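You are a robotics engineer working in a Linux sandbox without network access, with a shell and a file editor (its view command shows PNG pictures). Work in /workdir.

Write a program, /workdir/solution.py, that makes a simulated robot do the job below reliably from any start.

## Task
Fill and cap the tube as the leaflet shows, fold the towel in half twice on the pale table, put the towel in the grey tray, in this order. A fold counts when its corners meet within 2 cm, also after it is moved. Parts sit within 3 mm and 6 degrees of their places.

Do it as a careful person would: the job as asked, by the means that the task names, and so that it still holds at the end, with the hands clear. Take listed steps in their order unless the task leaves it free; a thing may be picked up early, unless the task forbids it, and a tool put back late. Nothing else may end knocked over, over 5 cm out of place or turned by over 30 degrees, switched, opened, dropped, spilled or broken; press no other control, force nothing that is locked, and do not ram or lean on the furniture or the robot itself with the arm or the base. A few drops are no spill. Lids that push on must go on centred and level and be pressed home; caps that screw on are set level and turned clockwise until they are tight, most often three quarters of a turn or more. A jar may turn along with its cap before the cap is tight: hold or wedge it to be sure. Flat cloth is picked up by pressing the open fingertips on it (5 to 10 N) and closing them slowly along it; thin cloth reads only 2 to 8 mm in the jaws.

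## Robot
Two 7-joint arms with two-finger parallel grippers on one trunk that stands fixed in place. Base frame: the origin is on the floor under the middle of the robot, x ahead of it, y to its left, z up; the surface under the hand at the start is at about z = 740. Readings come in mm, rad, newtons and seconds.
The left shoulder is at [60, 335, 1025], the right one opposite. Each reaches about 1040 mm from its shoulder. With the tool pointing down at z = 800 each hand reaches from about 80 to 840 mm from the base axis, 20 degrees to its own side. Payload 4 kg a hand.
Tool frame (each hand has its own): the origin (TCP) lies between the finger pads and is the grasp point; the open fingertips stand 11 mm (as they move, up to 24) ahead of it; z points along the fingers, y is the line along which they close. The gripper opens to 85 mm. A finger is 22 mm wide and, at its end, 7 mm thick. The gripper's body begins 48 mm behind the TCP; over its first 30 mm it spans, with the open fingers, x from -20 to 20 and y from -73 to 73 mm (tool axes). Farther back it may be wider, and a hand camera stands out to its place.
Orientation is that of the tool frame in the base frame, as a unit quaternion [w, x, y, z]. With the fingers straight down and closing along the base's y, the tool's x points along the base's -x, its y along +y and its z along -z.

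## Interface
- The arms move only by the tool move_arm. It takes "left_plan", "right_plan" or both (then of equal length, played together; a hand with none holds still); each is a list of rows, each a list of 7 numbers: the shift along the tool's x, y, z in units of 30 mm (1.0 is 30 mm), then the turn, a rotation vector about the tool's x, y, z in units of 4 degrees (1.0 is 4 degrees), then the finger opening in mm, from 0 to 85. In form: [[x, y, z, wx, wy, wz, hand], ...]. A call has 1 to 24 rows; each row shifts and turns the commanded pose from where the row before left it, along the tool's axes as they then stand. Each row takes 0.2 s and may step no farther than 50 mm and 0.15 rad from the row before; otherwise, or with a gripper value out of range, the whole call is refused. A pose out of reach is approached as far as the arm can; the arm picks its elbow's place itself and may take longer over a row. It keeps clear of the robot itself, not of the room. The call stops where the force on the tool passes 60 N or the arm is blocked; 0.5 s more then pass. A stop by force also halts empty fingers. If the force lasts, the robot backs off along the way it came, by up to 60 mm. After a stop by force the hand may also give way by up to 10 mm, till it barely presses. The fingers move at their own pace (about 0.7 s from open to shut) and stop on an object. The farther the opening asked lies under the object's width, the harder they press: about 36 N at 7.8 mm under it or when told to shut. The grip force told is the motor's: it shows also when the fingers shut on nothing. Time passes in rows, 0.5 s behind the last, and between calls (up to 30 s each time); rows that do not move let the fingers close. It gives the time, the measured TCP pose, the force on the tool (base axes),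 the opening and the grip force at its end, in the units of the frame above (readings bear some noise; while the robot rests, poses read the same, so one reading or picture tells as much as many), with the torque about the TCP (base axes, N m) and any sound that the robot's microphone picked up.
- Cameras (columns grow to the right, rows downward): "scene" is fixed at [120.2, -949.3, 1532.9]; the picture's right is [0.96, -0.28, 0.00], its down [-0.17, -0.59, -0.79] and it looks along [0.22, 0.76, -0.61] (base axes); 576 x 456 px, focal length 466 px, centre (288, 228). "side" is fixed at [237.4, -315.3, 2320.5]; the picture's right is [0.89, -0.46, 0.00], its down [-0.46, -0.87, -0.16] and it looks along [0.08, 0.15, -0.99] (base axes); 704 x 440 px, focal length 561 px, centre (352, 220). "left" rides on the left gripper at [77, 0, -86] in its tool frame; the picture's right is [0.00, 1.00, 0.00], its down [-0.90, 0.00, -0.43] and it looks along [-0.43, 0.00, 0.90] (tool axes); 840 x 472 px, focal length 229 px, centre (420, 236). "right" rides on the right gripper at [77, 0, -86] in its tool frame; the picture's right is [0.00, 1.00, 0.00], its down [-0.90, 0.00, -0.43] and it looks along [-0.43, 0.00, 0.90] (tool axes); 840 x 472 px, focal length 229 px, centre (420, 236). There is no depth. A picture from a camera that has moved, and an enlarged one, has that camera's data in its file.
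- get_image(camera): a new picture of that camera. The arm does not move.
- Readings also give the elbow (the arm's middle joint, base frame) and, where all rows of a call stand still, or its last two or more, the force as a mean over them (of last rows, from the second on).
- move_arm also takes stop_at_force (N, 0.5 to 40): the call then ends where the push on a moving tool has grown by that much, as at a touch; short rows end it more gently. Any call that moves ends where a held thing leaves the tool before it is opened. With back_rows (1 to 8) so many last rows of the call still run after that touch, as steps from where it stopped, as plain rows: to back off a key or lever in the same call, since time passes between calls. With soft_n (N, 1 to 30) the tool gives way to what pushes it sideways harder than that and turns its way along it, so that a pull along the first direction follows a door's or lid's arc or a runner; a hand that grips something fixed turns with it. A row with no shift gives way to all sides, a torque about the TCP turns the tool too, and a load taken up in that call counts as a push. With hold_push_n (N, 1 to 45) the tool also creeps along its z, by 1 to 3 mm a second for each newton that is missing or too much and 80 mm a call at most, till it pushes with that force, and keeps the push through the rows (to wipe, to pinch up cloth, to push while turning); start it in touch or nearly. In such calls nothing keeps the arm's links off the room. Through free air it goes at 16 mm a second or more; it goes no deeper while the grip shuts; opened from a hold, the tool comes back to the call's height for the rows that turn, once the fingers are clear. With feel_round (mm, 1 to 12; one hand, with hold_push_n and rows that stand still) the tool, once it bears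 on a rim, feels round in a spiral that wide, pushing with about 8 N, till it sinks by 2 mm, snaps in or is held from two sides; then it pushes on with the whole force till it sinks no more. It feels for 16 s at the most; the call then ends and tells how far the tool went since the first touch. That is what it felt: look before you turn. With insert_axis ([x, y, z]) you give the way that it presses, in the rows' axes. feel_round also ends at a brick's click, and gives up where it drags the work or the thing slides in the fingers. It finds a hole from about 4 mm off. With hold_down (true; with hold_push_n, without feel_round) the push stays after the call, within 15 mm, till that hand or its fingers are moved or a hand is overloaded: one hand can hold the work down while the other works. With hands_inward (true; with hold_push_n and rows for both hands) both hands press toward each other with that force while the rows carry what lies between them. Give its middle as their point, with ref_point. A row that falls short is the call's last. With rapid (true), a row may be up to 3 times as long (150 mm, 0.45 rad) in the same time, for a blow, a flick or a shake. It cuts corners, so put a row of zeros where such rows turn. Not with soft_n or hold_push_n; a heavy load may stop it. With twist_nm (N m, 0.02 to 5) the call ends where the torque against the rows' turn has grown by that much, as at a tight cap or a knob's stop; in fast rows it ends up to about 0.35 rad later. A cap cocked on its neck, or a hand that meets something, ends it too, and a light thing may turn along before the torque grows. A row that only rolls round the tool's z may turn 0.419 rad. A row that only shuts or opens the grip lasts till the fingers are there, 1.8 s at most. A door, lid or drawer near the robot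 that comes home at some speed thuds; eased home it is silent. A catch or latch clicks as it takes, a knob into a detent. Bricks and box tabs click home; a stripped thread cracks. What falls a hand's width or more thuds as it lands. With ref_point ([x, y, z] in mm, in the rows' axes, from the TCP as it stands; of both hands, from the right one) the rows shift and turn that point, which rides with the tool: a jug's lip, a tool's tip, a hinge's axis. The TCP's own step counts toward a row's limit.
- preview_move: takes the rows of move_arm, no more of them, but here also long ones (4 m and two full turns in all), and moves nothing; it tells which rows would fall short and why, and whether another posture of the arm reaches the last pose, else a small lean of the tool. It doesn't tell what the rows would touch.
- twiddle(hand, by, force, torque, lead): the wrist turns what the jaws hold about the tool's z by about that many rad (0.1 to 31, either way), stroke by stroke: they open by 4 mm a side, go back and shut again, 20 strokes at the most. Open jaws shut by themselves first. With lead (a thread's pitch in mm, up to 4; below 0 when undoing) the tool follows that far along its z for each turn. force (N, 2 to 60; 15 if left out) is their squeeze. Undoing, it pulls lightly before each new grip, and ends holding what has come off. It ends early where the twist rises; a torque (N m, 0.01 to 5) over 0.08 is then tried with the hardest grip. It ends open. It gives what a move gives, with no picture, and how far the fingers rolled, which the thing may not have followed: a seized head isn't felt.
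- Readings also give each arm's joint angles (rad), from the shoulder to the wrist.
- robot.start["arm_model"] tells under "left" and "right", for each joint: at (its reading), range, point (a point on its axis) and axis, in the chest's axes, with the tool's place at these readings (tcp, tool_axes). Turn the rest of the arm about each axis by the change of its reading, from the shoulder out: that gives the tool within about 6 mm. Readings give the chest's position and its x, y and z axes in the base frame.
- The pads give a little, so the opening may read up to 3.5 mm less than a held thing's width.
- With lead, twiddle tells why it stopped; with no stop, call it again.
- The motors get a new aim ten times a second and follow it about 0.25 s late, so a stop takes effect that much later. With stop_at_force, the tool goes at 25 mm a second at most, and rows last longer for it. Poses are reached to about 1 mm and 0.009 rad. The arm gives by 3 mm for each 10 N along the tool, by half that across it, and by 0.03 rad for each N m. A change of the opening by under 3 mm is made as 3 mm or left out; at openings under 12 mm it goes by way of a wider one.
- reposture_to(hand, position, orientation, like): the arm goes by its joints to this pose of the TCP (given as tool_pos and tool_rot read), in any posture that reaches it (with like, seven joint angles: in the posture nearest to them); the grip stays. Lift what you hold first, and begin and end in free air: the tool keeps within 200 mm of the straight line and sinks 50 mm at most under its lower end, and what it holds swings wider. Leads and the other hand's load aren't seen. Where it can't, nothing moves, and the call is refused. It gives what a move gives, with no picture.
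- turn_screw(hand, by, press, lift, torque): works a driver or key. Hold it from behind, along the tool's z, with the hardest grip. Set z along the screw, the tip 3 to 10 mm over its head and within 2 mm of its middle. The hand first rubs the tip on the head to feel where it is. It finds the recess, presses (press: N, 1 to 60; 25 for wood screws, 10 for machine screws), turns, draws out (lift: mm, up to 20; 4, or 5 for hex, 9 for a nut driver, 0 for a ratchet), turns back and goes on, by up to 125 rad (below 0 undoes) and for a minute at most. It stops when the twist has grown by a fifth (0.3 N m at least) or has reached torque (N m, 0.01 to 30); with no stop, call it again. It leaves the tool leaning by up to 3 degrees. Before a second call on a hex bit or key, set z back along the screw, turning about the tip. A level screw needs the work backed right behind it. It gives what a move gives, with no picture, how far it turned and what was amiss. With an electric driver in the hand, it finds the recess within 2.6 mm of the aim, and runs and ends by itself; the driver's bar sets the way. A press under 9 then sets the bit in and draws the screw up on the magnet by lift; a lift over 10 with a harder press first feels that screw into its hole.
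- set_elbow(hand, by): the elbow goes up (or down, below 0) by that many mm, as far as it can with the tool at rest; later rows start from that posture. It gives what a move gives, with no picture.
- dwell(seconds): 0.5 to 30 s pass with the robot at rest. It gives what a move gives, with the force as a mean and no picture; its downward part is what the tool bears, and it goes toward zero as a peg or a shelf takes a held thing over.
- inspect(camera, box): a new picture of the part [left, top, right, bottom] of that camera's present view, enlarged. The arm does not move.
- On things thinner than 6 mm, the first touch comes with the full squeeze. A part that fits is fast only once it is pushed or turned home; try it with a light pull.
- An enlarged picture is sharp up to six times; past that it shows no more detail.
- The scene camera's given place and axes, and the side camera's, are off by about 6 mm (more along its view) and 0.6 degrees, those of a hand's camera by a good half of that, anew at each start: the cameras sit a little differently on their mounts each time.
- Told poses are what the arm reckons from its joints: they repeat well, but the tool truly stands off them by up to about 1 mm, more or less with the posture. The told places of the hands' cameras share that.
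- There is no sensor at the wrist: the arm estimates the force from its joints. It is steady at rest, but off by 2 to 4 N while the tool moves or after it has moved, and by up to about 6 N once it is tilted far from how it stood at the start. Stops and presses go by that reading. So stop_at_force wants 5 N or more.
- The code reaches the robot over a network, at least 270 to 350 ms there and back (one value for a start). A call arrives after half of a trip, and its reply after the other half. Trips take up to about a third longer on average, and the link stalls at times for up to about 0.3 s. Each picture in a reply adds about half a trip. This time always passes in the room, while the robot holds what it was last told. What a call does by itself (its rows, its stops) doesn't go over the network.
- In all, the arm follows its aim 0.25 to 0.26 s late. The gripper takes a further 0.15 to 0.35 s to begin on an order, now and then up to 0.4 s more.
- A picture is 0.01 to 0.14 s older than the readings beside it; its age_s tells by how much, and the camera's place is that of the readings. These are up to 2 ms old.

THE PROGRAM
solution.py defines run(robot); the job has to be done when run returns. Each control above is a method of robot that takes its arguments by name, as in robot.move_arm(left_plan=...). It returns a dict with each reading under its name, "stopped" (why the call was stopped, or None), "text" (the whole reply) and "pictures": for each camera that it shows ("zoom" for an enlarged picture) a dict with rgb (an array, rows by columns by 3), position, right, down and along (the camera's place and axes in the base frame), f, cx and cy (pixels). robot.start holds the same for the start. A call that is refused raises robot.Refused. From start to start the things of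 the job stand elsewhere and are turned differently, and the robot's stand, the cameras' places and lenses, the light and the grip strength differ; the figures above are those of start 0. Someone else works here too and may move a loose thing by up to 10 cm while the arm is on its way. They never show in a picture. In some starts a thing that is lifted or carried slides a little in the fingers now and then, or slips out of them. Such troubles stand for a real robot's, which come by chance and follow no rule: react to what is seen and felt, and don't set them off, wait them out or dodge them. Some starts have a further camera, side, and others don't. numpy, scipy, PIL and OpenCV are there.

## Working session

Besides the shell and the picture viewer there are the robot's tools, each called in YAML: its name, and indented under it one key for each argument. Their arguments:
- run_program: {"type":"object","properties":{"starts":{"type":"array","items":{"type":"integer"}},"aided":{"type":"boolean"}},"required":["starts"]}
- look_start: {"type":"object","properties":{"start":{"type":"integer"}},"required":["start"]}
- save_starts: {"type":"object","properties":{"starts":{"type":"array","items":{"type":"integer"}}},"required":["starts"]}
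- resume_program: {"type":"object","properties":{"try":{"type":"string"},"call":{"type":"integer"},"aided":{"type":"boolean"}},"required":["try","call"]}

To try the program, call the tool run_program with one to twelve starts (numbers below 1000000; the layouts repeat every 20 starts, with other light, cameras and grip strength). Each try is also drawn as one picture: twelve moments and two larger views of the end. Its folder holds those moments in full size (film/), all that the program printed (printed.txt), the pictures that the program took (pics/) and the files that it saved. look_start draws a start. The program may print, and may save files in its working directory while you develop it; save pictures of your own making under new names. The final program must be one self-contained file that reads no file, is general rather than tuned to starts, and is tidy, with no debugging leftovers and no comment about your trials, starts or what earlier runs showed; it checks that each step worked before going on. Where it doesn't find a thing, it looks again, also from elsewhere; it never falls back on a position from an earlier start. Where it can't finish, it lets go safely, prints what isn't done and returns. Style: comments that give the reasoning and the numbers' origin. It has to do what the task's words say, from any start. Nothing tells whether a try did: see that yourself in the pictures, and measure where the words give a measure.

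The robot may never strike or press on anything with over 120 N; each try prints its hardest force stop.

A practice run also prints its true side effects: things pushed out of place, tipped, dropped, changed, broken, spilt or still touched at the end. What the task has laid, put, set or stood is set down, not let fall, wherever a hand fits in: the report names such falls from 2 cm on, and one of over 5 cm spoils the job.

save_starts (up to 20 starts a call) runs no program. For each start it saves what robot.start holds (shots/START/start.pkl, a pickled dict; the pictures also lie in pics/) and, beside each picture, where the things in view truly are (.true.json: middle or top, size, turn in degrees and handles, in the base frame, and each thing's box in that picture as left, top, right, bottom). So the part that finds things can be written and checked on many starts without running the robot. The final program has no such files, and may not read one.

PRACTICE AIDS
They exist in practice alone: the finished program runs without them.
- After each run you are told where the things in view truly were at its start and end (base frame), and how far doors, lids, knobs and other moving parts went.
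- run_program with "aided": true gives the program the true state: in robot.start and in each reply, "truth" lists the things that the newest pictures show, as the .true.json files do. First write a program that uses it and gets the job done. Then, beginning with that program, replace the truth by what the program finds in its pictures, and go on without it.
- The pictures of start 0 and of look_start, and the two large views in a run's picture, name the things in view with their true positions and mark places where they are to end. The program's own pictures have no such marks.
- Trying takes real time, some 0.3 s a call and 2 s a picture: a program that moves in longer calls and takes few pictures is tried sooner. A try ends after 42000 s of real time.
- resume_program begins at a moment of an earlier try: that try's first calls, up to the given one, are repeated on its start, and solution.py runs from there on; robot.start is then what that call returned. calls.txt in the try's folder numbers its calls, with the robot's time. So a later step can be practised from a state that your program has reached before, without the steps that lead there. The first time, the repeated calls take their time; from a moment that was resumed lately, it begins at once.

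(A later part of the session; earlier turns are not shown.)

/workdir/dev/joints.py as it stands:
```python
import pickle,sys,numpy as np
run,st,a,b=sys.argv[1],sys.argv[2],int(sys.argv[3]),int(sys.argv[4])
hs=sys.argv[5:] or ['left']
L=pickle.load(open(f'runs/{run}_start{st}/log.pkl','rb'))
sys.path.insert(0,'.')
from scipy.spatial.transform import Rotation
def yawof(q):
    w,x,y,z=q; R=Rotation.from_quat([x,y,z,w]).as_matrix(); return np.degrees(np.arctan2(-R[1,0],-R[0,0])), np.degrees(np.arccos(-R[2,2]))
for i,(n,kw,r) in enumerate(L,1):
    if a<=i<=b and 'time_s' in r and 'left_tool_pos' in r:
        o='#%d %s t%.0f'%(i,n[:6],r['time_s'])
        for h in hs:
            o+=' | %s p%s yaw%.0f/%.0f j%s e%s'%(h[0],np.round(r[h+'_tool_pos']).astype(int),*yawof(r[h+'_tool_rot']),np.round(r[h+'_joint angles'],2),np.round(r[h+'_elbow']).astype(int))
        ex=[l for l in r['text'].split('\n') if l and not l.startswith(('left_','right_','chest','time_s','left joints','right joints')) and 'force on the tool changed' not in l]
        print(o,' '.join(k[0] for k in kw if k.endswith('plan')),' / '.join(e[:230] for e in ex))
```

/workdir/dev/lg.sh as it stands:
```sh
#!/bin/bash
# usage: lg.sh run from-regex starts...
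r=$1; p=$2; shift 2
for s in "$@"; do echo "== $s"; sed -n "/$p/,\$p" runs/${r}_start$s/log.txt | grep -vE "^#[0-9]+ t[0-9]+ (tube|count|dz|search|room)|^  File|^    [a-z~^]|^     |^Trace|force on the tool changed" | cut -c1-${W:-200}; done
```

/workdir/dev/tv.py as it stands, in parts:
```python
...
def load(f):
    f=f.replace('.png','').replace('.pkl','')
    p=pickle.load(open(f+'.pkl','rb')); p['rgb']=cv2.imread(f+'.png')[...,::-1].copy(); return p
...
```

```bash
cd /workdir; python dev/joints.py 043 109 228 262 left | cut -c1-420; echo; python dev/joints.py 043 109 412 426 left | cut -c1-420
```

```text
#228 move_a t422 | l p[338   9 859] yaw-175/0 j[ 1.03  0.51  0.25  1.86 -0.17  0.8  -0.77] e[ 172  154 1391] l 
#229 move_a t424 | l p[338   9 860] yaw-175/0 j[ 1.03  0.51  0.25  1.86 -0.17  0.8  -0.77] e[ 171  156 1391] r 
#232 move_a t428 | l p[336  11 790] yaw-174/0 j[ 1.    0.64  0.21  1.94 -0.22  0.59 -0.74] e[ 201  121 1362] l r 
#233 move_a t430 | l p[337  10 766] yaw-174/0 j[ 0.98  0.69  0.19  1.94 -0.24  0.52 -0.73] e[ 214  109 1348] l r 
#234 move_a t434 | l p[338   8 768] yaw-174/1 j[ 0.99  0.69  0.19  1.94 -0.24  0.53 -0.74] e[ 212  108 1348] l r 
#235 move_a t435 | l p[338  10 799] yaw-174/0 j[ 1.01  0.62  0.22  1.92 -0.22  0.62 -0.76] e[ 196  124 1366] l r 
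#236 move_a t440 | l p[ 404   47 1144] yaw90/0 j[ 0.69  0.32  0.01  1.16 -0.    1.66  0.89] e[ 166  250 1424] l r 
#237 move_a t442 | l p[ 296   47 1202] yaw90/6 j[ 0.78  0.2  -0.05  1.14 -0.06  1.87  0.73] e[ 124  275 1437] l r 
#238 dwell t445 | l p[ 296   47 1202] yaw90/6 j[ 0.78  0.2  -0.05  1.13 -0.06  1.87  0.73] e[ 124  275 1437]  
#239 move_a t449 | l p[579  46 960] yaw90/1 j[ 0.52  0.75  0.06  1.03 -0.05  1.37  1.11] e[ 311  192 1333] l r 
#242 move_a t455 | l p[417  36 837] yaw88/0 j[ 0.71  0.61  0.04  1.75 -0.03  0.78  0.94] e[ 246  177 1370] l r 
#245 move_a t459 | l p[360  42 781] yaw88/0 j[ 0.8   0.65  0.05  1.96 -0.06  0.54  0.9 ] e[ 241  152 1360] l r 
#246 move_a t460 | l p[360  42 781] yaw88/0 j[ 0.8   0.65  0.05  1.96 -0.06  0.54  0.9 ] e[ 241  152 1360] l r 
#247 move_a t462 | l p[309  44 780] yaw88/8 j[ 0.75  0.65 -0.04  1.98 -0.12  0.62  0.93] e[ 249  161 1360] l r 
#248 move_a t464 | l p[309  44 780] yaw88/8 j[ 0.75  0.65 -0.04  1.98 -0.12  0.62  0.93] e[ 249  161 1360] l r 
#249 move_a t466 | l p[309  44 860] yaw88/8 j[ 0.75  0.48 -0.04  1.91 -0.1   0.85  0.89] e[ 207  201 1398] l r 
#250 move_a t467 | l p[309  44 860] yaw88/8 j[ 0.75  0.48 -0.04  1.91 -0.1   0.85  0.89] e[ 207  201 1397] r 
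#253 move_a t473 | l p[ 400  261 1070] yaw30/0 j[-0.26  0.12 -0.51  1.67  0.06  1.36  2.36] e[ 105  348 1443] l r 
#254 move_a t478 | l p[ 400  261 1070] yaw30/0 j[-0.26  0.12 -0.51  1.67  0.06  1.36  2.36] e[ 105  348 1443] r 
#255 move_a t480 | l p[ 400  261 1070] yaw30/0 j[-0.26  0.12 -0.51  1.67  0.06  1.36  2.36] e[ 105  348 1443] r 
#257 move_a t485 | l p[ 400  261 1070] yaw30/0 j[-0.26  0.12 -0.51  1.67  0.06  1.36  2.36] e[ 105  348 1443] r 
#258 move_a t491 | l p[ 330 -108  927] yaw-1/6 j[ 1.18  0.65  0.23  1.34 -0.08  1.25  2.2 ] e[ 164   96 1359] l left hand out of reach, approached as far as the arm can: row 12 (row 12: the arm would meet the other arm; short by 40.0 mm and 0.0 rad)
#259 move_a t492 | l p[ 330 -107  928] yaw-1/6 j[ 1.17  0.65  0.23  1.34 -0.08  1.25  2.2 ] e[ 164   97 1359] l r 
#260 move_a t493 | l p[ 330 -107  927] yaw-1/6 j[ 1.17  0.65  0.23  1.34 -0.08  1.25  2.2 ] e[ 164   96 1359] l r 
#261 move_a t499 | l p[ 382  204 1062] yaw125/0 j[ 0.91  0.09  0.6   1.72 -0.06  1.34  0.65] e[  92  300 1443] l r 
#262 move_a t501 | l p[ 400  260 1070] yaw170/0 j[ 0.82  0.1   0.7   1.7  -0.07  1.37  0.06] e[  95  302 1443] l r 

#412 move_a t846 | l p[ 399  260 1070] yaw170/0 j[ 0.19  0.09 -0.    1.69 -0.    1.36 -0.03] e[  98  328 1444] l r 
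#413 move_a t849 | l p[ 399  259 1069] yaw170/0 j[ 0.19  0.09 -0.01  1.69 -0.    1.36 -0.03] e[  99  328 1444] r 
#415 move_a t854 | l p[ 399  259 1069] yaw170/0 j[ 0.19  0.09 -0.01  1.69 -0.    1.36 -0.03] e[  99  328 1444] r 
#416 move_a t858 | l p[335  20 859] yaw-176/0 j[ 0.7   0.5  -0.2   1.88  0.14  0.78 -1.04] e[ 217  203 1394] l 
#417 move_a t860 | l p[335  20 859] yaw-176/0 j[ 0.7   0.5  -0.2   1.88  0.14  0.77 -1.04] e[ 217  204 1394] r 
#420 move_a t862 | l p[334  21 790] yaw-175/0 j[ 0.74  0.64 -0.15  1.95  0.17  0.58 -1.09] e[ 248  166 1364] l r 
#421 move_a t864 | l p[335  20 766] yaw-175/0 j[ 0.74  0.69 -0.14  1.96  0.18  0.5  -1.09] e[ 260  154 1351] l r 
#422 move_a t868 | l p[336  19 768] yaw-175/1 j[ 0.74  0.68 -0.14  1.96  0.18  0.49 -1.08] e[ 260  156 1352] l r 
#423 move_a t869 | l p[335  20 799] yaw-175/0 j[ 0.73  0.61 -0.16  1.95  0.16  0.59 -1.07] e[ 245  174 1369] l r 
#424 move_a t872 | l p[334  20 862] yaw-175/0 j[ 0.72  0.49 -0.18  1.89  0.12  0.77 -1.05] e[ 212  205 1396] l r left hand out of reach, approached as far as the arm can: row 3 (row 3: the arm would meet the other arm; short by 21.0 mm and 0.0 rad)
#425 move_a t876 | l p[334  21 790] yaw-175/0 j[ 0.75  0.63 -0.14  1.96  0.16  0.56 -1.08] e[ 245  166 1365] l r 
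#426 move_a t879 | l p[334  21 790] yaw-175/0 j[ 0.75  0.63 -0.14  1.96  0.16  0.56 -1.08] e[ 245  166 1365] l r 
```

```bash
cd /workdir; python dev/joints.py 043 109 253 259 left right | cut -c1-330; echo;  python dev/joints.py 043 109 416 425 left right | cut -c1-330; echo; python dev/joints.py 043 119 376 384 left right | cut -c1-420;echo; python dev/joints.py 043 119 458 465 left right | cut -c1-420; echo; python dev/joints.py 043 114 424 432 left right | cut -c1-330
```

```text
#253 move_a t473 | l p[ 400  261 1070] yaw30/0 j[-0.26  0.12 -0.51  1.67  0.06  1.36  2.36] e[ 105  348 1443] | r p[ 291 -171  880] yaw90/0 j[ 1.15  0.23  0.65  2.29 -0.22  0.68 -1.92] e[ 106 -243 1434] l r 
#254 move_a t478 | l p[ 400  261 1070] yaw30/0 j[-0.26  0.12 -0.51  1.67  0.06  1.36  2.36] e[ 105  348 1443] | r p[ 426 -102 1048] yaw-111/0 j[ 0.82  0.31  0.38  1.5  -0.12  1.36  0.76] e[ 153 -238 1425] r 
#255 move_a t480 | l p[ 400  261 1070] yaw30/0 j[-0.26  0.12 -0.51  1.67  0.06  1.36  2.36] e[ 105  348 1443] | r p[ 445  -93 1059] yaw-90/0 j[ 0.75  0.35  0.3   1.4  -0.1   1.41  1.12] e[ 170 -235 1420] r 
#257 move_a t485 | l p[ 400  261 1070] yaw30/0 j[-0.26  0.12 -0.51  1.67  0.06  1.36  2.36] e[ 105  348 1443] | r p[ 514 -210  860] yaw179/6 j[ 0.58  0.62  0.59  1.74 -0.56  0.93  0.25] e[ 272 -200 1364] r 
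#258 move_a t491 | l p[ 330 -108  927] yaw-1/6 j[ 1.18  0.65  0.23  1.34 -0.08  1.25  2.2 ] e[ 164   96 1359] | r p[ 514 -209  860] yaw179/6 j[ 0.58  0.62  0.59  1.74 -0.55  0.93  0.25] e[ 272 -200 1364] l left hand out of reach, approached as far as the arm can: row 12 (row 12: the arm would meet the other arm; short by 40.0 mm
#259 move_a t492 | l p[ 330 -107  928] yaw-1/6 j[ 1.17  0.65  0.23  1.34 -0.08  1.25  2.2 ] e[ 164   97 1359] | r p[ 514 -209  860] yaw179/6 j[ 0.58  0.62  0.59  1.74 -0.55  0.93  0.25] e[ 272 -200 1364] l r 

#416 move_a t858 | l p[335  20 859] yaw-176/0 j[ 0.7   0.5  -0.2   1.88  0.14  0.78 -1.04] e[ 217  203 1394] | r p[ 556 -123  859] yaw-174/0 j[ 0.67  0.74  0.48  1.46 -0.38  1.03  0.  ] e[ 289 -156 1332] l 
#417 move_a t860 | l p[335  20 859] yaw-176/0 j[ 0.7   0.5  -0.2   1.88  0.14  0.77 -1.04] e[ 217  204 1394] | r p[574  41 860] yaw-175/0 j[ 0.81  0.96  0.46  0.99 -0.39  1.27 -0.32] e[ 302  -83 1265] r 
#420 move_a t862 | l p[334  21 790] yaw-175/0 j[ 0.74  0.64 -0.15  1.95  0.17  0.58 -1.09] e[ 248  166 1364] | r p[575  42 792] yaw-176/0 j[ 0.81  1.03  0.43  1.06 -0.41  1.12 -0.32] e[ 315  -72 1239] l r 
#421 move_a t864 | l p[335  20 766] yaw-175/0 j[ 0.74  0.69 -0.14  1.96  0.18  0.5  -1.09] e[ 260  154 1351] | r p[574  42 766] yaw-176/0 j[ 0.8   1.07  0.42  1.07 -0.42  1.08 -0.31] e[ 321  -68 1225] l r 
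#422 move_a t868 | l p[336  19 768] yaw-175/1 j[ 0.74  0.68 -0.14  1.96  0.18  0.49 -1.08] e[ 260  156 1352] | r p[575  40 767] yaw-176/0 j[ 0.8   1.06  0.42  1.07 -0.42  1.08 -0.31] e[ 322  -69 1227] l r 
#423 move_a t869 | l p[335  20 799] yaw-175/0 j[ 0.73  0.61 -0.16  1.95  0.16  0.59 -1.07] e[ 245  174 1369] | r p[574  41 799] yaw-176/0 j[ 0.8   1.02  0.42  1.06 -0.4   1.14 -0.32] e[ 315  -76 1242] l r 
#424 move_a t872 | l p[334  20 862] yaw-175/0 j[ 0.72  0.49 -0.18  1.89  0.12  0.77 -1.05] e[ 212  205 1396] | r p[575  41 884] yaw-175/0 j[ 0.8   0.94  0.44  0.95 -0.35  1.33 -0.35] e[ 302  -91 1273] l r left hand out of reach, approached as far as the arm can: row 3 (row 3: the arm would meet the other arm; short by 21.0 mm an
#425 move_a t876 | l p[334  21 790] yaw-175/0 j[ 0.75  0.63 -0.14  1.96  0.16  0.56 -1.08] e[ 245  166 1365] | r p[574  42 790] yaw-175/0 j[ 0.8   1.04  0.42  1.05 -0.4   1.13 -0.31] e[ 317  -72 1236] l r 

#377 move_a t716 | l p[ 399  260 1071] yaw30/0 j[-0.85  0.46 -1.55  1.66  0.46  1.48  1.88] e[ 171  475 1404] | r p[ 294 -187  880] yaw90/0 j[ 1.2   0.23  0.78  2.31 -0.26  0.69 -1.8 ] e[ 104 -239 1433] l r 
#378 set_el t718 | l p[ 399  260 1070] yaw30/0 j[-0.61  0.18 -0.96  1.66  0.15  1.38  2.24] e[ 114  377 1440] | r p[ 294 -188  880] yaw90/0 j[ 1.2   0.23  0.78  2.31 -0.26  0.69 -1.8 ] e[ 104 -239 1433]  left hand out of reach, approached as far as the arm can: row 1
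#379 move_a t724 | l p[ 399  260 1070] yaw30/0 j[-0.61  0.18 -0.96  1.66  0.15  1.38  2.24] e[ 114  377 1439] | r p[ 427 -126 1047] yaw-112/0 j[ 0.89  0.29  0.52  1.55 -0.14  1.35  0.84] e[ 142 -239 1427] r 
#380 move_a t725 | l p[ 399  260 1070] yaw30/0 j[-0.61  0.18 -0.96  1.66  0.15  1.38  2.24] e[ 114  377 1439] | r p[ 445 -118 1060] yaw-90/0 j[ 0.82  0.32  0.44  1.45 -0.13  1.4   1.2 ] e[ 157 -235 1423] r 
#382 move_a t730 | l p[ 399  260 1070] yaw30/0 j[-0.61  0.18 -0.96  1.66  0.16  1.38  2.24] e[ 114  377 1439] | r p[ 514 -218  859] yaw-179/6 j[ 0.62  0.65  0.7   1.75 -0.62  0.97  0.38] e[ 274 -186 1357] r 
#383 move_a t734 | l p[327 -54 981] yaw1/6 j[ 0.48  0.66 -0.92  1.4   0.55  1.44  1.69] e[ 289  218 1360] | r p[ 514 -218  860] yaw-179/6 j[ 0.62  0.65  0.7   1.75 -0.62  0.97  0.38] e[ 274 -186 1357] l left hand out of reach, approached as far as the arm can: row 10 (row 10: the arm would meet the other arm; short by 28.0 mm and 0.0 rad)
#384 move_a t735 | l p[327 -54 981] yaw1/6 j[ 0.48  0.66 -0.92  1.4   0.55  1.44  1.69] e[ 289  218 1360] | r p[ 514 -218  860] yaw-179/6 j[ 0.62  0.65  0.7   1.75 -0.62  0.97  0.38] e[ 274 -186 1357] l r 

#458 move_a t903 | l p[ 399  255 1074] yaw29/1 j[-0.81  0.63 -1.74  1.65  0.63  1.6   1.68] e[ 218  513 1369] | r p[ 284 -184  880] yaw90/0 j[ 1.21  0.21  0.75  2.32 -0.23  0.68 -1.87] e[  99 -246 1435] l r the left upper arm leant on something, up to 49 N / hardest press of base, trunk or arm so far: 49 N
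#459 set_el t904 | l p[ 399  255 1073] yaw29/0 j[-0.8   0.62 -1.73  1.65  0.62  1.6   1.69] e[ 217  511 1371] | r p[ 284 -182  880] yaw90/0 j[ 1.21  0.21  0.75  2.32 -0.23  0.68 -1.86] e[  99 -246 1435]  left hand out of reach, approached as far as the arm can: row 1 / the left upper arm leant on something, up to 62 N / hardest press of base, trunk or arm so far: 61 N / stops so far: 1 / stopped (left hand): the arm 
#460 move_a t910 | l p[ 399  255 1072] yaw29/0 j[-0.8   0.62 -1.73  1.65  0.62  1.6   1.69] e[ 218  511 1370] | r p[ 432 -123 1052] yaw-105/0 j[ 0.86  0.3   0.49  1.51 -0.14  1.37  0.95] e[ 148 -237 1426] r the left upper arm leant on something, up to 16 N / hardest press of base, trunk or arm so far: 61 N / stops so far: 1
#461 move_a t912 | l p[ 399  255 1072] yaw29/0 j[-0.8   0.62 -1.73  1.65  0.62  1.6   1.69] e[ 218  511 1370] | r p[ 445 -118 1060] yaw-90/0 j[ 0.8   0.32  0.43  1.44 -0.14  1.41  1.2 ] e[ 159 -236 1423] r the left upper arm leant on something, up to 17 N / hardest press of base, trunk or arm so far: 61 N / stops so far: 1
#463 move_a t917 | l p[ 399  255 1072] yaw29/0 j[-0.8   0.62 -1.73  1.65  0.62  1.6   1.69] e[ 218  511 1370] | r p[ 509 -217  860] yaw-180/6 j[ 0.63  0.64  0.69  1.77 -0.62  0.95  0.35] e[ 269 -186 1361] r the left upper arm leant on something, up to 18 N / hardest press of base, trunk or arm so far: 61 N / stops so far: 1
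#464 move_a t921 | l p[329 -61 974] yaw0/6 j[ 0.39  0.85 -1.27  1.39  0.8   1.57  1.51] e[ 351  221 1308] | r p[ 509 -216  860] yaw-180/6 j[ 0.63  0.64  0.69  1.77 -0.62  0.95  0.35] e[ 269 -186 1361] l left hand out of reach, approached as far as the arm can: row 10 (row 10: the arm would meet the other arm; short by 15.0 mm and 0.0 rad) / the left upper arm leant on something, up to 16 N / hardest press of base, tr
#465 move_a t923 | l p[329 -61 974] yaw0/6 j[ 0.39  0.85 -1.27  1.39  0.8   1.57  1.51] e[ 351  221 1308] | r p[ 509 -216  860] yaw-180/6 j[ 0.63  0.64  0.69  1.77 -0.62  0.95  0.35] e[ 269 -186 1361] l r hardest press of base, trunk or arm so far: 61 N / stops so far: 1

#424 move_a t856 | l p[313  30 781] yaw90/0 j[ 0.37  0.77 -0.74  2.01  0.83  0.69 -0.09] e[ 332  232 1331] | r p[ 314 -212  782] yaw90/0 j[ 0.75  0.52  0.42  2.4  -0.66  0.33 -1.31] e[ 217 -191 1390] l r 
#425 move_a t858 | l p[263  31 781] yaw90/8 j[ 0.32  0.81 -0.83  2.03  0.72  0.71 -0.02] e[ 348  242 1318] | r p[ 264 -213  780] yaw90/8 j[ 0.75  0.52  0.42  2.43 -0.65  0.43 -1.32] e[ 219 -189 1388] l r 
#426 move_a t860 | l p[263  31 781] yaw90/8 j[ 0.32  0.81 -0.83  2.03  0.72  0.71 -0.02] e[ 349  242 1318] | r p[ 264 -213  781] yaw90/8 j[ 0.76  0.53  0.43  2.42 -0.64  0.45 -1.33] e[ 219 -187 1387] l r 
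#427 move_a t861 | l p[263  31 861] yaw90/8 j[ 0.2   0.68 -1.01  1.96  0.56  0.92  0.08] e[ 317  285 1355] | r p[ 264 -213  860] yaw90/8 j[ 0.97  0.28  0.66  2.34 -0.33  0.74 -1.63] e[ 133 -234 1428] l r 
#428 move_a t863 | l p[262  30 861] yaw90/8 j[ 0.21  0.68 -1.01  1.96  0.56  0.92  0.08] e[ 318  285 1354] | r p[ 254 -185  860] yaw90/0 j[ 1.2   0.21  0.66  2.43 -0.24  0.56 -1.91] e[  99 -248 1436] r 
#431 move_a t869 | l p[ 393  247 1069] yaw33/0 j[-0.81  0.58 -1.71  1.67  0.58  1.56  1.63] e[ 208  503 1379] | r p[ 254 -186  880] yaw90/0 j[ 1.25  0.14  0.7   2.39 -0.15  0.65 -2.01] e[  86 -273 1441] l r the left upper arm leant on something, up to 26 N / stops so far: 1 / stopped in row 15 (left hand): the arm was blocked (u
#432 move_a t871 | l p[ 393  247 1069] yaw33/0 j[-0.81  0.58 -1.71  1.67  0.58  1.56  1.63] e[ 208  503 1379] | r p[ 254 -186  880] yaw90/0 j[ 1.25  0.14  0.7   2.39 -0.15  0.65 -2.01] e[  86 -273 1441] l r stops so far: 1
```

```bash
cd /workdir; python dev/joints.py 043 117 455 474 left right | cut -c1-420; W=250 dev/lg.sh 043 '^#45[0-9]' 117 | head -40; grep -h "reach" runs/043_*/log.txt | grep -v amiss | grep -v AMISS| cut -c1-200 | sort | uniq -c | sort -rn | head -40
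```

```text
#455 move_a t890 | l p[ 399  261 1069] yaw-180/0 j[-0.01  0.1  -0.23  1.68  0.02  1.36 -0.22] e[ 100  336 1444] | r p[364  78 780] yaw-86/0 j[ 1.01  0.78  0.12  1.62 -0.12  0.74  0.81] e[ 223  -81 1322] r 
#456 move_a t896 | l p[ 399  261 1069] yaw-180/0 j[-0.01  0.1  -0.23  1.68  0.02  1.36 -0.22] e[ 100  336 1444] | r p[364  78 781] yaw-86/0 j[ 1.01  0.78  0.12  1.63 -0.12  0.74  0.81] e[ 223  -82 1323] r 
#457 move_a t898 | l p[ 399  261 1069] yaw-180/0 j[-0.01  0.1  -0.23  1.68  0.02  1.36 -0.22] e[ 100  336 1444] | r p[365  77 811] yaw-86/0 j[ 1.    0.73  0.12  1.61 -0.11  0.81  0.8 ] e[ 215  -95 1338] r 
#458 move_a t899 | l p[ 399  261 1069] yaw-180/0 j[-0.01  0.1  -0.23  1.68  0.02  1.36 -0.22] e[ 100  336 1444] | r p[365  76 790] yaw-86/0 j[ 1.    0.77  0.12  1.62 -0.11  0.76  0.8 ] e[ 222  -87 1328] r 
#459 move_a t901 | l p[ 399  261 1069] yaw-180/0 j[-0.01  0.1  -0.23  1.68  0.02  1.36 -0.22] e[ 100  336 1444] | r p[365  76 790] yaw-86/0 j[ 1.    0.76  0.12  1.62 -0.11  0.76  0.8 ] e[ 222  -87 1328] r 
#460 move_a t902 | l p[ 399  261 1069] yaw-180/0 j[-0.01  0.1  -0.23  1.68  0.02  1.36 -0.22] e[ 100  336 1444] | r p[365  76 880] yaw-86/0 j[ 1.    0.62  0.12  1.54 -0.08  0.98  0.78] e[ 198 -125 1365] r 
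#461 move_a t904 | l p[ 399  261 1069] yaw-180/0 j[-0.01  0.1  -0.23  1.68  0.02  1.36 -0.22] e[ 100  336 1444] | r p[364  76 859] yaw-86/0 j[ 1.01  0.66  0.14  1.56 -0.11  0.93  0.81] e[ 202 -115 1358] r 
#463 move_a t906 | l p[ 399  261 1069] yaw-180/0 j[-0.01  0.1  -0.23  1.68  0.02  1.36 -0.22] e[ 100  336 1444] | r p[361  78 793] yaw-87/0 j[ 1.01  0.76  0.12  1.63 -0.12  0.76  0.8 ] e[ 220  -88 1330] r 
#464 move_a t908 | l p[ 399  261 1069] yaw-180/0 j[-0.01  0.1  -0.23  1.68  0.02  1.36 -0.22] e[ 100  336 1444] | r p[362  79 775] yaw-87/0 j[ 1.01  0.79  0.12  1.62 -0.12  0.73  0.79] e[ 225  -79 1319] r 
#465 move_a t914 | l p[ 399  261 1069] yaw-180/0 j[-0.01  0.1  -0.23  1.68  0.02  1.36 -0.22] e[ 100  336 1444] | r p[361  79 778] yaw-87/0 j[ 1.    0.79  0.11  1.63 -0.12  0.73  0.79] e[ 225  -81 1321] r 
#466 move_a t918 | l p[ 399  261 1069] yaw-180/0 j[-0.01  0.1  -0.23  1.68  0.02  1.36 -0.22] e[ 100  336 1444] | r p[360  80 780] yaw-87/0 j[ 1.    0.78  0.11  1.63 -0.12  0.74  0.79] e[ 224  -82 1322] r 
#467 move_a t919 | l p[ 399  261 1069] yaw-180/0 j[-0.01  0.1  -0.23  1.68  0.02  1.36 -0.22] e[ 100  336 1444] | r p[361  78 810] yaw-87/0 j[ 1.    0.73  0.12  1.61 -0.11  0.81  0.78] e[ 216  -96 1338] r 
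#468 move_a t920 | l p[ 399  261 1069] yaw-180/0 j[-0.01  0.1  -0.23  1.68  0.02  1.36 -0.22] e[ 100  336 1444] | r p[361  78 790] yaw-87/0 j[ 1.    0.76  0.11  1.62 -0.11  0.76  0.78] e[ 222  -88 1328] r 
#469 move_a t922 | l p[ 399  261 1069] yaw-180/0 j[-0.01  0.1  -0.23  1.68  0.02  1.36 -0.22] e[ 100  336 1444] | r p[361  78 790] yaw-87/0 j[ 1.    0.76  0.11  1.62 -0.11  0.76  0.78] e[ 222  -88 1328] l r 
#470 move_a t923 | l p[ 399  261 1069] yaw-180/0 j[-0.01  0.1  -0.23  1.68  0.02  1.36 -0.22] e[ 100  336 1444] | r p[362  78 880] yaw-87/0 j[ 1.    0.62  0.11  1.54 -0.08  0.98  0.76] e[ 198 -125 1366] l r 
#471 move_a t924 | l p[ 399  261 1069] yaw-180/0 j[-0.01  0.1  -0.23  1.68  0.02  1.36 -0.22] e[ 100  336 1444] | r p[362  78 880] yaw-87/0 j[ 1.    0.62  0.11  1.54 -0.08  0.98  0.76] e[ 198 -125 1365] l r 
#472 move_a t925 | l p[ 399  261 1069] yaw-180/0 j[-0.01  0.1  -0.23  1.68  0.02  1.36 -0.22] e[ 100  336 1444] | r p[362  78 880] yaw-87/0 j[ 1.    0.62  0.11  1.54 -0.08  0.98  0.76] e[ 198 -125 1365] l r 
#473 move_a t926 | l p[ 399  261 1069] yaw-180/0 j[-0.01  0.1  -0.23  1.68  0.02  1.36 -0.22] e[ 100  336 1444] | r p[362  78 880] yaw-87/0 j[ 1.    0.62  0.11  1.54 -0.08  0.98  0.76] e[ 198 -125 1365] l r 
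#474 move_a t927 | l p[ 399  261 1069] yaw-180/0 j[-0.01  0.1  -0.23  1.68  0.02  1.36 -0.22] e[ 100  336 1444] | r p[362  78 880] yaw-87/0 j[ 1.    0.62  0.11  1.54 -0.08  0.98  0.76] e[ 198 -125 1365] l r 
== 117
#450 t875 tip <317,98 a92 r74/231 C> 34
#456 t896 @pinched right | 323,105,18 327,106,6 327,102,0 344,92,16 | r 364,78,14 w6.4/4
#462 t904 tip <315,100 a90 r103/240 C> 28
#466 t918 @pinched right | 324,105,15 328,106,6 328,102,0 340,89,13 | r 360,80,13 w4.4/22
#467 t919 GAP [ 399.4  261.  1069. ] 180.1 [365.4  71.7 980.9] -89.3
#467 t919 @SHORT None | 319,106,16 324,107,6 324,103,0 352,86,23 | l 399,261,302 w60.1/0 r 361,78,43 w4.4/22
#467 t919 @amiss a pose was out of reach | 319,106,16 324,107,6 324,103,0 352,86,23
#470 t923 GAP [ 399.3  260.9 1069. ] 180.1 [361.5  78.2 960. ] -86.7
#470 t923 @SHORT None | 316,106,15 321,106,6 322,102,0 322,86,23 | l 399,261,302 w60.1/0 r 362,78,113 w60.5/0
#470 t923 @amiss a pose was out of reach | 316,106,15 321,106,6 322,102,0 322,86,23
#472 t925 GAP [ 399.3  261.  1069. ] 180.1 [361.5  78.2 960. ] -86.7
#472 t925 @SHORT None | 316,106,15 321,106,6 322,102,0 322,86,23 | l 399,261,302 w60.1/0 r 362,78,113 w60.5/0
#472 t925 @amiss a pose was out of reach | 316,106,15 321,106,6 322,102,0 322,86,23
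#474 t927 GAP [ 399.3  261.  1069. ] 180.1 [361.5  78.2 960. ] -86.7
#474 t927 @SHORT None | 316,106,15 321,106,6 322,102,0 322,86,23 | l 399,261,302 w60.1/0 r 362,78,113 w60.5/0
#474 t927 @amiss a pose was out of reach | 316,106,15 321,106,6 322,102,0 322,86,23
#476 t930 GAP [ 399.3  261.  1069. ] 180.1 [361.5  78.2 960. ] -86.7
#476 t930 @SHORT None | 316,106,15 321,106,6 322,102,0 322,86,23 | l 399,261,302 w60.1/0 r 362,78,113 w60.5/0
#476 t930 @amiss a pose was out of reach | 316,106,15 321,106,6 322,102,0 322,86,23
#478 t932 GAP [ 399.3  261.  1069. ] 180.1 [361.5  78.2 960. ] -86.7
#478 t932 @SHORT None | 316,106,15 321,106,6 322,102,0 322,86,23 | l 399,261,302 w60.1/0 r 362,78,113 w60.5/0
#478 t932 @amiss a pose was out of reach | 316,106,15 321,106,6 322,102,0 322,86,23
#480 t934 GAP [ 399.3  261.  1069. ] 180.1 [361.5  78.2 960. ] -86.7
#480 t934 @SHORT None | 316,106,15 321,106,6 322,102,0 322,86,23 | l 399,261,302 w60.1/0 r 362,78,113 w60.5/0
#480 t934 @amiss a pose was out of reach | 316,106,15 321,106,6 322,102,0 322,86,23
#482 t936 GAP [ 399.4  261.  1069. ] 180.1 [361.5  78.2 960. ] -86.7
#482 t936 @SHORT None | 316,106,15 321,106,6 322,102,0 322,86,23 | l 399,261,302 w60.1/0 r 362,78,113 w60.5/0
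#482 t936 @amiss a pose was out of reach | 316,106,15 321,106,6 322,102,0 322,86,23
#484 t938 GAP [ 399.3  261.  1069. ] 180.1 [361.5  78.2 960. ] -86.7
#484 t938 @SHORT None | 316,106,15 321,106,6 322,102,0 322,86,23 | l 399,261,302 w60.1/0 r 362,78,113 w60.5/0
#484 t938 @amiss a pose was out of reach | 316,106,15 321,106,6 322,102,0 322,86,23
#486 t940 GAP [ 399.4  261.  1069. ] 180.1 [361.5  78.2 960. ] -86.7
#486 t940 @SHORT None | 316,106,15 321,106,6 322,102,0 322,86,23 | l 399,261,302 w60.1/0 r 362,78,113 w60.5/0
#486 t940 @amiss a pose was out of reach | 316,106,15 321,106,6 322,102,0 322,86,23
#488 t942 GAP [ 399.3  261.  1069. ] 180.1 [361.5  78.2 960. ] -86.7
#488 t942 @SHORT None | 316,106,15 321,106,6 322,102,0 322,86,23 | l 399,261,302 w60.1/0 r 362,78,113 w60.5/0
#488 t942 @amiss a pose was out of reach | 316,106,15 321,106,6 322,102,0 322,86,23
#490 t944 GAP [ 399.4  261.  1069. ] 180.1 [361.5  78.2 960. ] -86.7
#490 t944 @SHORT None | 316,106,15 321,106,6 322,102,0 322,86,23 | l 399,261,302 w60.1/0 r 362,78,113 w60.5/0
      2    #407 right hand out of reach, approached as far as the arm can: row 1
      2    #158 right hand out of reach, approached as far as the arm can: row 1
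      1    #464 left hand out of reach, approached as far as the arm can: row 10 (row 10: the arm would meet the other arm; short by 15.0 mm and 0.0 rad) / the left upper arm leant on something, up to 16 N / 
      1    #462 left hand out of reach, approached as far as the arm can: row 1
      1    #459 left hand out of reach, approached as far as the arm can: row 1 / the left upper arm leant on something, up to 62 N / hardest press of base, trunk or arm so far: 61 N / stops so far: 1 / stopp
      1    #455 right hand out of reach, approached as far as the arm can: row 1
      1    #454 left hand out of reach, approached as far as the arm can: row 1
      1    #447 left hand out of reach, approached as far as the arm can: row 1 / stops so far: 1
      1    #442 left hand out of reach, approached as far as the arm can: row 1 / stops so far: 1
      1    #432 right hand out of reach, approached as far as the arm can: row 1
      1    #429 right hand out of reach, approached as far as the arm can: row 1
      1    #427 left hand out of reach, approached as far as the arm can: row 3 (row 3: the arm would meet the other arm; short by 15.0 mm and 0.0 rad)
      1    #424 left hand out of reach, approached as far as the arm can: row 3 (row 3: the arm would meet the other arm; short by 21.0 mm and 0.0 rad)
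      1    #420 left hand out of reach, approached as far as the arm can: row 1
      1    #418 left hand out of reach, approached as far as the arm can: row 1
      1    #407 left hand out of reach, approached as far as the arm can: row 1
      1    #4 left hand out of reach, approached as far as the arm can: row 1
      1    #383 left hand out of reach, approached as far as the arm can: row 10 (row 10: the arm would meet the other arm; short by 28.0 mm and 0.0 rad)
      1    #378 left hand out of reach, approached as far as the arm can: row 1
      1    #364 left hand out of reach, approached as far as the arm can: row 1
      1    #349 left hand out of reach, approached as far as the arm can: row 1
      1    #337 left hand out of reach, approached as far as the arm can: row 1
      1    #335 right hand out of reach, approached as far as the arm can: row 1
      1    #335 left hand out of reach, approached as far as the arm can: row 1
      1    #327 left hand out of reach, approached as far as the arm can: row 1
      1    #324 right hand out of reach, approached as far as the arm can: row 1
      1    #312 left hand out of reach, approached as far as the arm can: row 1
      1    #293 left hand out of reach, approached as far as the arm can: row 1
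      1    #258 left hand out of reach, approached as far as the arm can: row 12 (row 12: the arm would meet the other arm; short by 40.0 mm and 0.0 rad)
      1    #239 left hand out of reach, approached as far as the arm can: row 1
      1    #237 left hand out of reach, approached as far as the arm can: row 1
      1    #233 right hand out of reach, approached as far as the arm can: row 1
      1    #230 right hand out of reach, approached as far as the arm can: row 1 / head pan, tilt: [-0.12, 1.0]
      1    #221 left hand out of reach, approached as far as the arm can: row 1
      1    #200 right hand out of reach, approached as far as the arm can: row 1
      1    #192 right hand out of reach, approached as far as the arm can: row 1
      1    #181 right hand out of reach, approached as far as the arm can: row 1
      1    #175 right hand out of reach, approached as far as the arm can: row 1
      1    #170 right hand out of reach, approached as far as the arm can: row 1
      1    #167 right hand out of reach, approached as far as the arm can: row 1
```

```bash
cd /workdir; ls runs/043_start100 | grep -v -E '^[0-9]+_' ; ls runs/043_start100/pics | head; head -20 runs/043_start100/calls.txt; cat dev/kin.py | head -60; cat dev/layers.py
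```

```text
calls.txt
film
film.png
log.pkl
log.txt
pics
printed.txt
solution.py
000_left.json
000_left.png
000_right.json
000_right.png
000_scene.json
000_scene.png
000_side.json
000_side.png
002_left.json
002_left.png
1 2.2 s move_arm
2 2.5 s get_image
3 4.3 s move_arm
4 4.6 s get_image
5 8.4 s move_arm
6 8.7 s get_image
7 12.3 s move_arm
8 12.6 s get_image
9 19.2 s move_arm
10 19.5 s get_image
11 20.0 s inspect
12 24.0 s move_arm
13 25.3 s move_arm
14 25.6 s get_image
15 26.6 s inspect
16 28.1 s move_arm
17 30.3 s move_arm
18 32.4 s move_arm
19 34.8 s move_arm
20 36.2 s move_arm
import numpy as np,pickle
from scipy.spatial.transform import Rotation as Rot
AM=pickle.load(open('/workdir/shots/0/start.pkl','rb'))['arm_model']
def fk(h,q):
    m=AM[h]; R=np.eye(3); t=np.zeros(3); pts=[]
    for i in range(7):
        p=np.array(m['point'][i]); a=np.array(m['axis'][i]); a=a/np.linalg.norm(a)
        pts.append(R@p+t)
        Q=Rot.from_rotvec(a*(q[i]-m['at'][i])).as_matrix()
        t=R@(p-Q@p)+t; R=R@Q
    pts.append(R@np.array(m['tcp'])+t)
    return np.array(pts)+[0,0,1025],R@np.array(m['tool_axes']).T
def swivel(h,q):
    P,_=fk(h,q); s,e,w=P[1],P[3],P[5]; a=(w-s)/np.linalg.norm(w-s)
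    up=np.array([0,0,1.])-a[2]*a; up/=np.linalg.norm(up); side=np.cross(up,a)
    return np.degrees(np.arctan2((e-s)@side,(e-s)@up))
if __name__=='__main__':
    import sys
    L=pickle.load(open(sys.argv[1]+'/log.pkl','rb'))
    for i,(n,kw,r) in enumerate(L,1):
        if n=='move_arm':
            print(i,*[(h[0],np.round(r[h+'_tool_pos']).astype(int).tolist(),np.round(r[h+'_joint angles'],1).tolist(),round(swivel(h,r[h+'_joint angles']))) for h in('left','right') if h+'_plan' in kw])
"""usage: layers.py run...   per-layer corner offsets (relative to the bottom layer) after fold 2 and moves"""
import sys,re,glob,numpy as np
for run in sys.argv[1:]:
  for d in sorted(glob.glob(f'/workdir/runs/{run}_start*')):
    order=None
    for l in open(d+'/log.txt'):
        m=re.search(r'@(FOLD1|FOLD2|MOVED \w+|TRAY|edge)\b.*?\| ((?:-?\d+,-?\d+,-?\d+ ?){4})',l)
        if not m: continue
        C=np.array([[int(v) for v in c.split(',')] for c in m.group(2).split()],float)
        if m.group(1)=='FOLD1':
            left=np.argsort(-C[:,1])[:2]; right=np.argsort(-C[:,1])[2:]
            L1,L2=left[np.argsort(C[left,2])]; L4,L3=right[np.argsort(C[right,2])]; order=[L1,L2,L3,L4]
            print(d[-11:],'FOLD1 left',(C[L2]-C[L1])[:2],'right',(C[L3]-C[L4])[:2],'width low %.0f top %.0f'%(np.linalg.norm((C[L1]-C[L4])[:2]),np.linalg.norm((C[L2]-C[L3])[:2])))
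        elif order and m.group(1)!='edge':
            R=(C[order]-C[order[0]])
            print('    %-12s'%m.group(1),'x',R[1:,0].astype(int),'y',R[1:,1].astype(int),'z',C[order,2].astype(int),'MAX %.0f'%max(np.linalg.norm((p-q)[:2]) for p in C for q in C))
```

```bash
cd /workdir; cat > dev/armgap.py <<'E'
import pickle,glob,numpy as np,re
from scipy.spatial.transform import Rotation
def seg(p1,q1,p2,q2):
    t=np.linspace(0,1,33)[:,None]
    a=p1+t*(q1-p1); d=q2-p2
    s=np.clip((a-p2)@d/(d@d),0,1)[:,None]
    return np.linalg.norm(a-(p2+s*d),axis=1).min()
def chain(r,h):
    w,x,y,z=r[h+'_tool_rot']; R=Rotation.from_quat([x,y,z,w]).as_matrix(); p=np.array(r[h+'_tool_pos'])
    return [np.array([60,335 if h=='left' else -335,1025.]),np.array(r[h+'_elbow']),p-309*R[:,2],p-100*R[:,2]]
def gaps(r):
    a,b=chain(r,'left'),chain(r,'right')
    return np.array([[seg(a[i],a[i+1],b[j],b[j+1]) for j in range(3)] for i in range(3)])
if __name__=='__main__':
    rows=[]
    for f in sorted(glob.glob('runs/0[34]*/log.pkl')):
        try: L=pickle.load(open(f,'rb'))
        except Exception: continue
        for i,(n,kw,r) in enumerate(L,1):
            if 'left_tool_pos' in r and n=='move_arm' and 'left_elbow' in r:
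                g=gaps(r); meet='would meet' in r['text']
                rows.append((g,meet,f,i))
                if meet: print(f[5:18],i,g.round().astype(int).tolist(),re.search(r'\w+ hand out of reach',r['text'])[0],re.search(r'short by [\d.]+',r['text'])[0])
    G=np.array([r[0] for r in rows if not r[1]])
    for q in (0,0.1,1,5): print(q,np.percentile(G,q,axis=0).round().tolist())
E
python dev/armgap.py
```

```text
036_start70/l 252 [[427, 404, 440], [178, 102, 198], [178, 102, 185]] left hand out of reach short by 15.0
038_start63/l 152 [[429, 424, 493], [130, 110, 270], [130, 108, 237]] left hand out of reach short by 24.0
038_start63/l 159 [[435, 430, 499], [134, 116, 274], [134, 114, 240]] left hand out of reach short by 21.0
038_start63/l 166 [[434, 430, 499], [133, 115, 272], [133, 112, 238]] left hand out of reach short by 24.0
038_start63/l 173 [[432, 427, 494], [132, 114, 272], [132, 112, 239]] left hand out of reach short by 18.0
038_start63/l 180 [[432, 426, 493], [132, 113, 272], [132, 111, 238]] left hand out of reach short by 22.0
038_start63/l 187 [[432, 427, 494], [130, 113, 274], [130, 111, 240]] left hand out of reach short by 22.0
038_start63/l 194 [[433, 427, 490], [134, 114, 269], [134, 113, 238]] left hand out of reach short by 17.0
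038_start63/l 201 [[431, 425, 489], [133, 113, 270], [133, 112, 238]] left hand out of reach short by 17.0
043_start109/ 258 [[315, 315, 522], [142, 99, 219], [144, 99, 212]] left hand out of reach short by 40.0
043_start109/ 424 [[333, 332, 446], [153, 118, 243], [155, 118, 242]] left hand out of reach short by 21.0
043_start109/ 427 [[335, 334, 450], [151, 114, 243], [151, 114, 242]] left hand out of reach short by 15.0
043_start119/ 383 [[404, 404, 555], [133, 117, 278], [133, 117, 258]] left hand out of reach short by 28.0
043_start119/ 464 [[419, 418, 515], [137, 114, 265], [137, 114, 245]] left hand out of reach short by 15.0
0 [[233.0, 233.0, 260.0], [119.0, 95.0, 173.0], [119.0, 95.0, 173.0]]
0.1 [[251.0, 251.0, 309.0], [134.0, 104.0, 176.0], [134.0, 104.0, 176.0]]
1 [[286.0, 286.0, 367.0], [152.0, 116.0, 182.0], [160.0, 117.0, 182.0]]
5 [[327.0, 320.0, 392.0], [194.0, 149.0, 198.0], [200.0, 151.0, 190.0]]
```

```bash
cd /workdir; python dev/layers.py 043 | grep -v "MOVED diag" | cut -c1-120; grep -h UNFLIP runs/*/log.txt | head
```

```text
43_start100 FOLD1 left [4. 7.] right [-7. 10.] width low 278 top 275
    FOLD2        x [1 2 6] y [ 4 16 -5] z [ 0  5 12 26] MAX 21
43_start102 FOLD1 left [5. 9.] right [ 0. 16.] width low 277 top 270
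    FOLD2        x [ 4  2 -1] y [10 18 -1] z [ 0  4  9 18] MAX 19
    MOVED laid   x [4 5 4] y [10 19  3] z [ 4  9 13 22] MAX 20
    TRAY         x [4 5 4] y [10 19  3] z [ 4  9 13 22] MAX 20
43_start102 FOLD1 left [6. 9.] right [-1. 12.] width low 275 top 272
43_start104 FOLD1 left [7. 6.] right [ 3. 11.] width low 276 top 271
    FOLD2        x [6 5 1] y [ 4  9 -9] z [ 0  5 12 24] MAX 18
43_start106 FOLD1 left [3. 7.] right [-7. 15.] width low 274 top 266
    FOLD2        x [ 2 -2  6] y [ 6 13 -3] z [ 1  6 15 26] MAX 18
    MOVED laid   x [ 4 -1  0] y [10 13 -4] z [ 4  7 16 24] MAX 17
    TRAY         x [ 4 -1  0] y [10 13 -4] z [ 4  7 16 24] MAX 17
43_start108 FOLD1 left [4. 7.] right [-6. 14.] width low 277 top 270
    FOLD2        x [ 3 -1  5] y [ 6  8 -7] z [ 0  5 11 22] MAX 16
    MOVED laid   x [-3  1  4] y [ 5 10 -7] z [ 4 10 14 24] MAX 17
    TRAY         x [-3  1  4] y [ 5 10 -7] z [ 4 10 14 24] MAX 17
43_start109 FOLD1 left [1. 7.] right [-2.  7.] width low 271 top 271
43_start109 FOLD1 left [0. 3.] right [-3.  6.] width low 276 top 273
    FOLD2        x [-1  2  2] y [ 0 14 -9] z [ 0  6 10 28] MAX 23
43_start114 FOLD1 left [3. 9.] right [ 2. 15.] width low 278 top 272
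    FOLD2        x [3 3 1] y [ 7 11 -6] z [ 0  5 11 22] MAX 17
    MOVED laid   x [3 7 5] y [ 8 13 -4] z [ 4 10 14 22] MAX 17
    TRAY         x [3 7 5] y [ 8 13 -4] z [ 4 10 14 22] MAX 17
43_start114 FOLD1 left [4. 4.] right [ 4. 13.] width low 278 top 269
43_start115 FOLD1 left [3. 9.] right [-2. 12.] width low 276 top 273
    FOLD2        x [ 2 -2  6] y [10 12 -1] z [ 0  4 10 18] MAX 15
    MOVED laid   x [2 8 7] y [10 13 -2] z [ 4  9 15 21] MAX 15
    TRAY         x [2 8 7] y [10 13 -1] z [ 4  9 15 21] MAX 15
43_start115 FOLD1 left [ 2. 12.] right [-9. 21.] width low 274 top 265
43_start116 FOLD1 left [0. 8.] right [ 0. 14.] width low 274 top 268
    FOLD2        x [1 1 1] y [ 7 16 -2] z [ 0  5 11 22] MAX 18
    MOVED laid   x [4 1 2] y [ 9 16 -2] z [ 4  8 13 24] MAX 18
    TRAY         x [4 1 2] y [ 9 16 -2] z [ 4  8 13 24] MAX 18
43_start117 FOLD1 left [4. 4.] right [-3.  9.] width low 274 top 269
    FOLD2        x [ 4 -2  2] y [  3   8 -10] z [ 0  5  9 23] MAX 18
43_start117 FOLD1 left [3. 8.] right [-7. 15.] width low 278 top 271
    FOLD2        x [ 2 -3  3] y [  3   4 -14] z [ 0  5 15 27] MAX 19
43_start118 FOLD1 left [3. 9.] right [ 0. 11.] width low 271 top 269
    FOLD2        x [ 1 -1  2] y [ 7 10 -5] z [ 0  4 18 26] MAX 15
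    MOVED laid   x [2 5 5] y [ 8 11 -6] z [ 4  7 19 25] MAX 17
    TRAY         x [2 5 5] y [ 8 11 -6] z [ 4  7 19 25] MAX 17
43_start118 FOLD1 left [4. 6.] right [-4. 20.] width low 278 top 264
43_start119 FOLD1 left [4. 9.] right [ 0. 14.] width low 275 top 270
    FOLD2        x [3 3 3] y [ 8 12 -4] z [ 0  4 11 27] MAX 16
    MOVED laid   x [ 9 11  3] y [ 8  9 -6] z [ 4  6 14 26] MAX 17
    TRAY         x [ 9 11  1] y [ 8  9 -6] z [ 4  6 14 25] MAX 18
43_start119 FOLD1 left [6. 5.] right [-3. 17.] width low 277 top 265
43_start119 FOLD1 left [0. 4.] right [ 1. 13.] width low 273 top 264
#4 t16 UNFLIP left [-0.651, 0.757, -1.368, 1.426, 0.735, 1.546, 2.295]
#4 t16 UNFLIP left [-0.649, 0.757, -1.367, 1.421, 0.731, 1.546, 2.306]
#31 t60 UNFLIP right [-1.225, 0.74, -1.684, 1.522, 0.738, 1.677, 2.4]
#4 t16 UNFLIP left [-0.648, 0.756, -1.365, 1.426, 0.737, 1.546, 2.297]
#395 t782 UNFLIP right [0.925, 0.302, 0.698, 1.513, -0.192, 1.393, 1.356]
```

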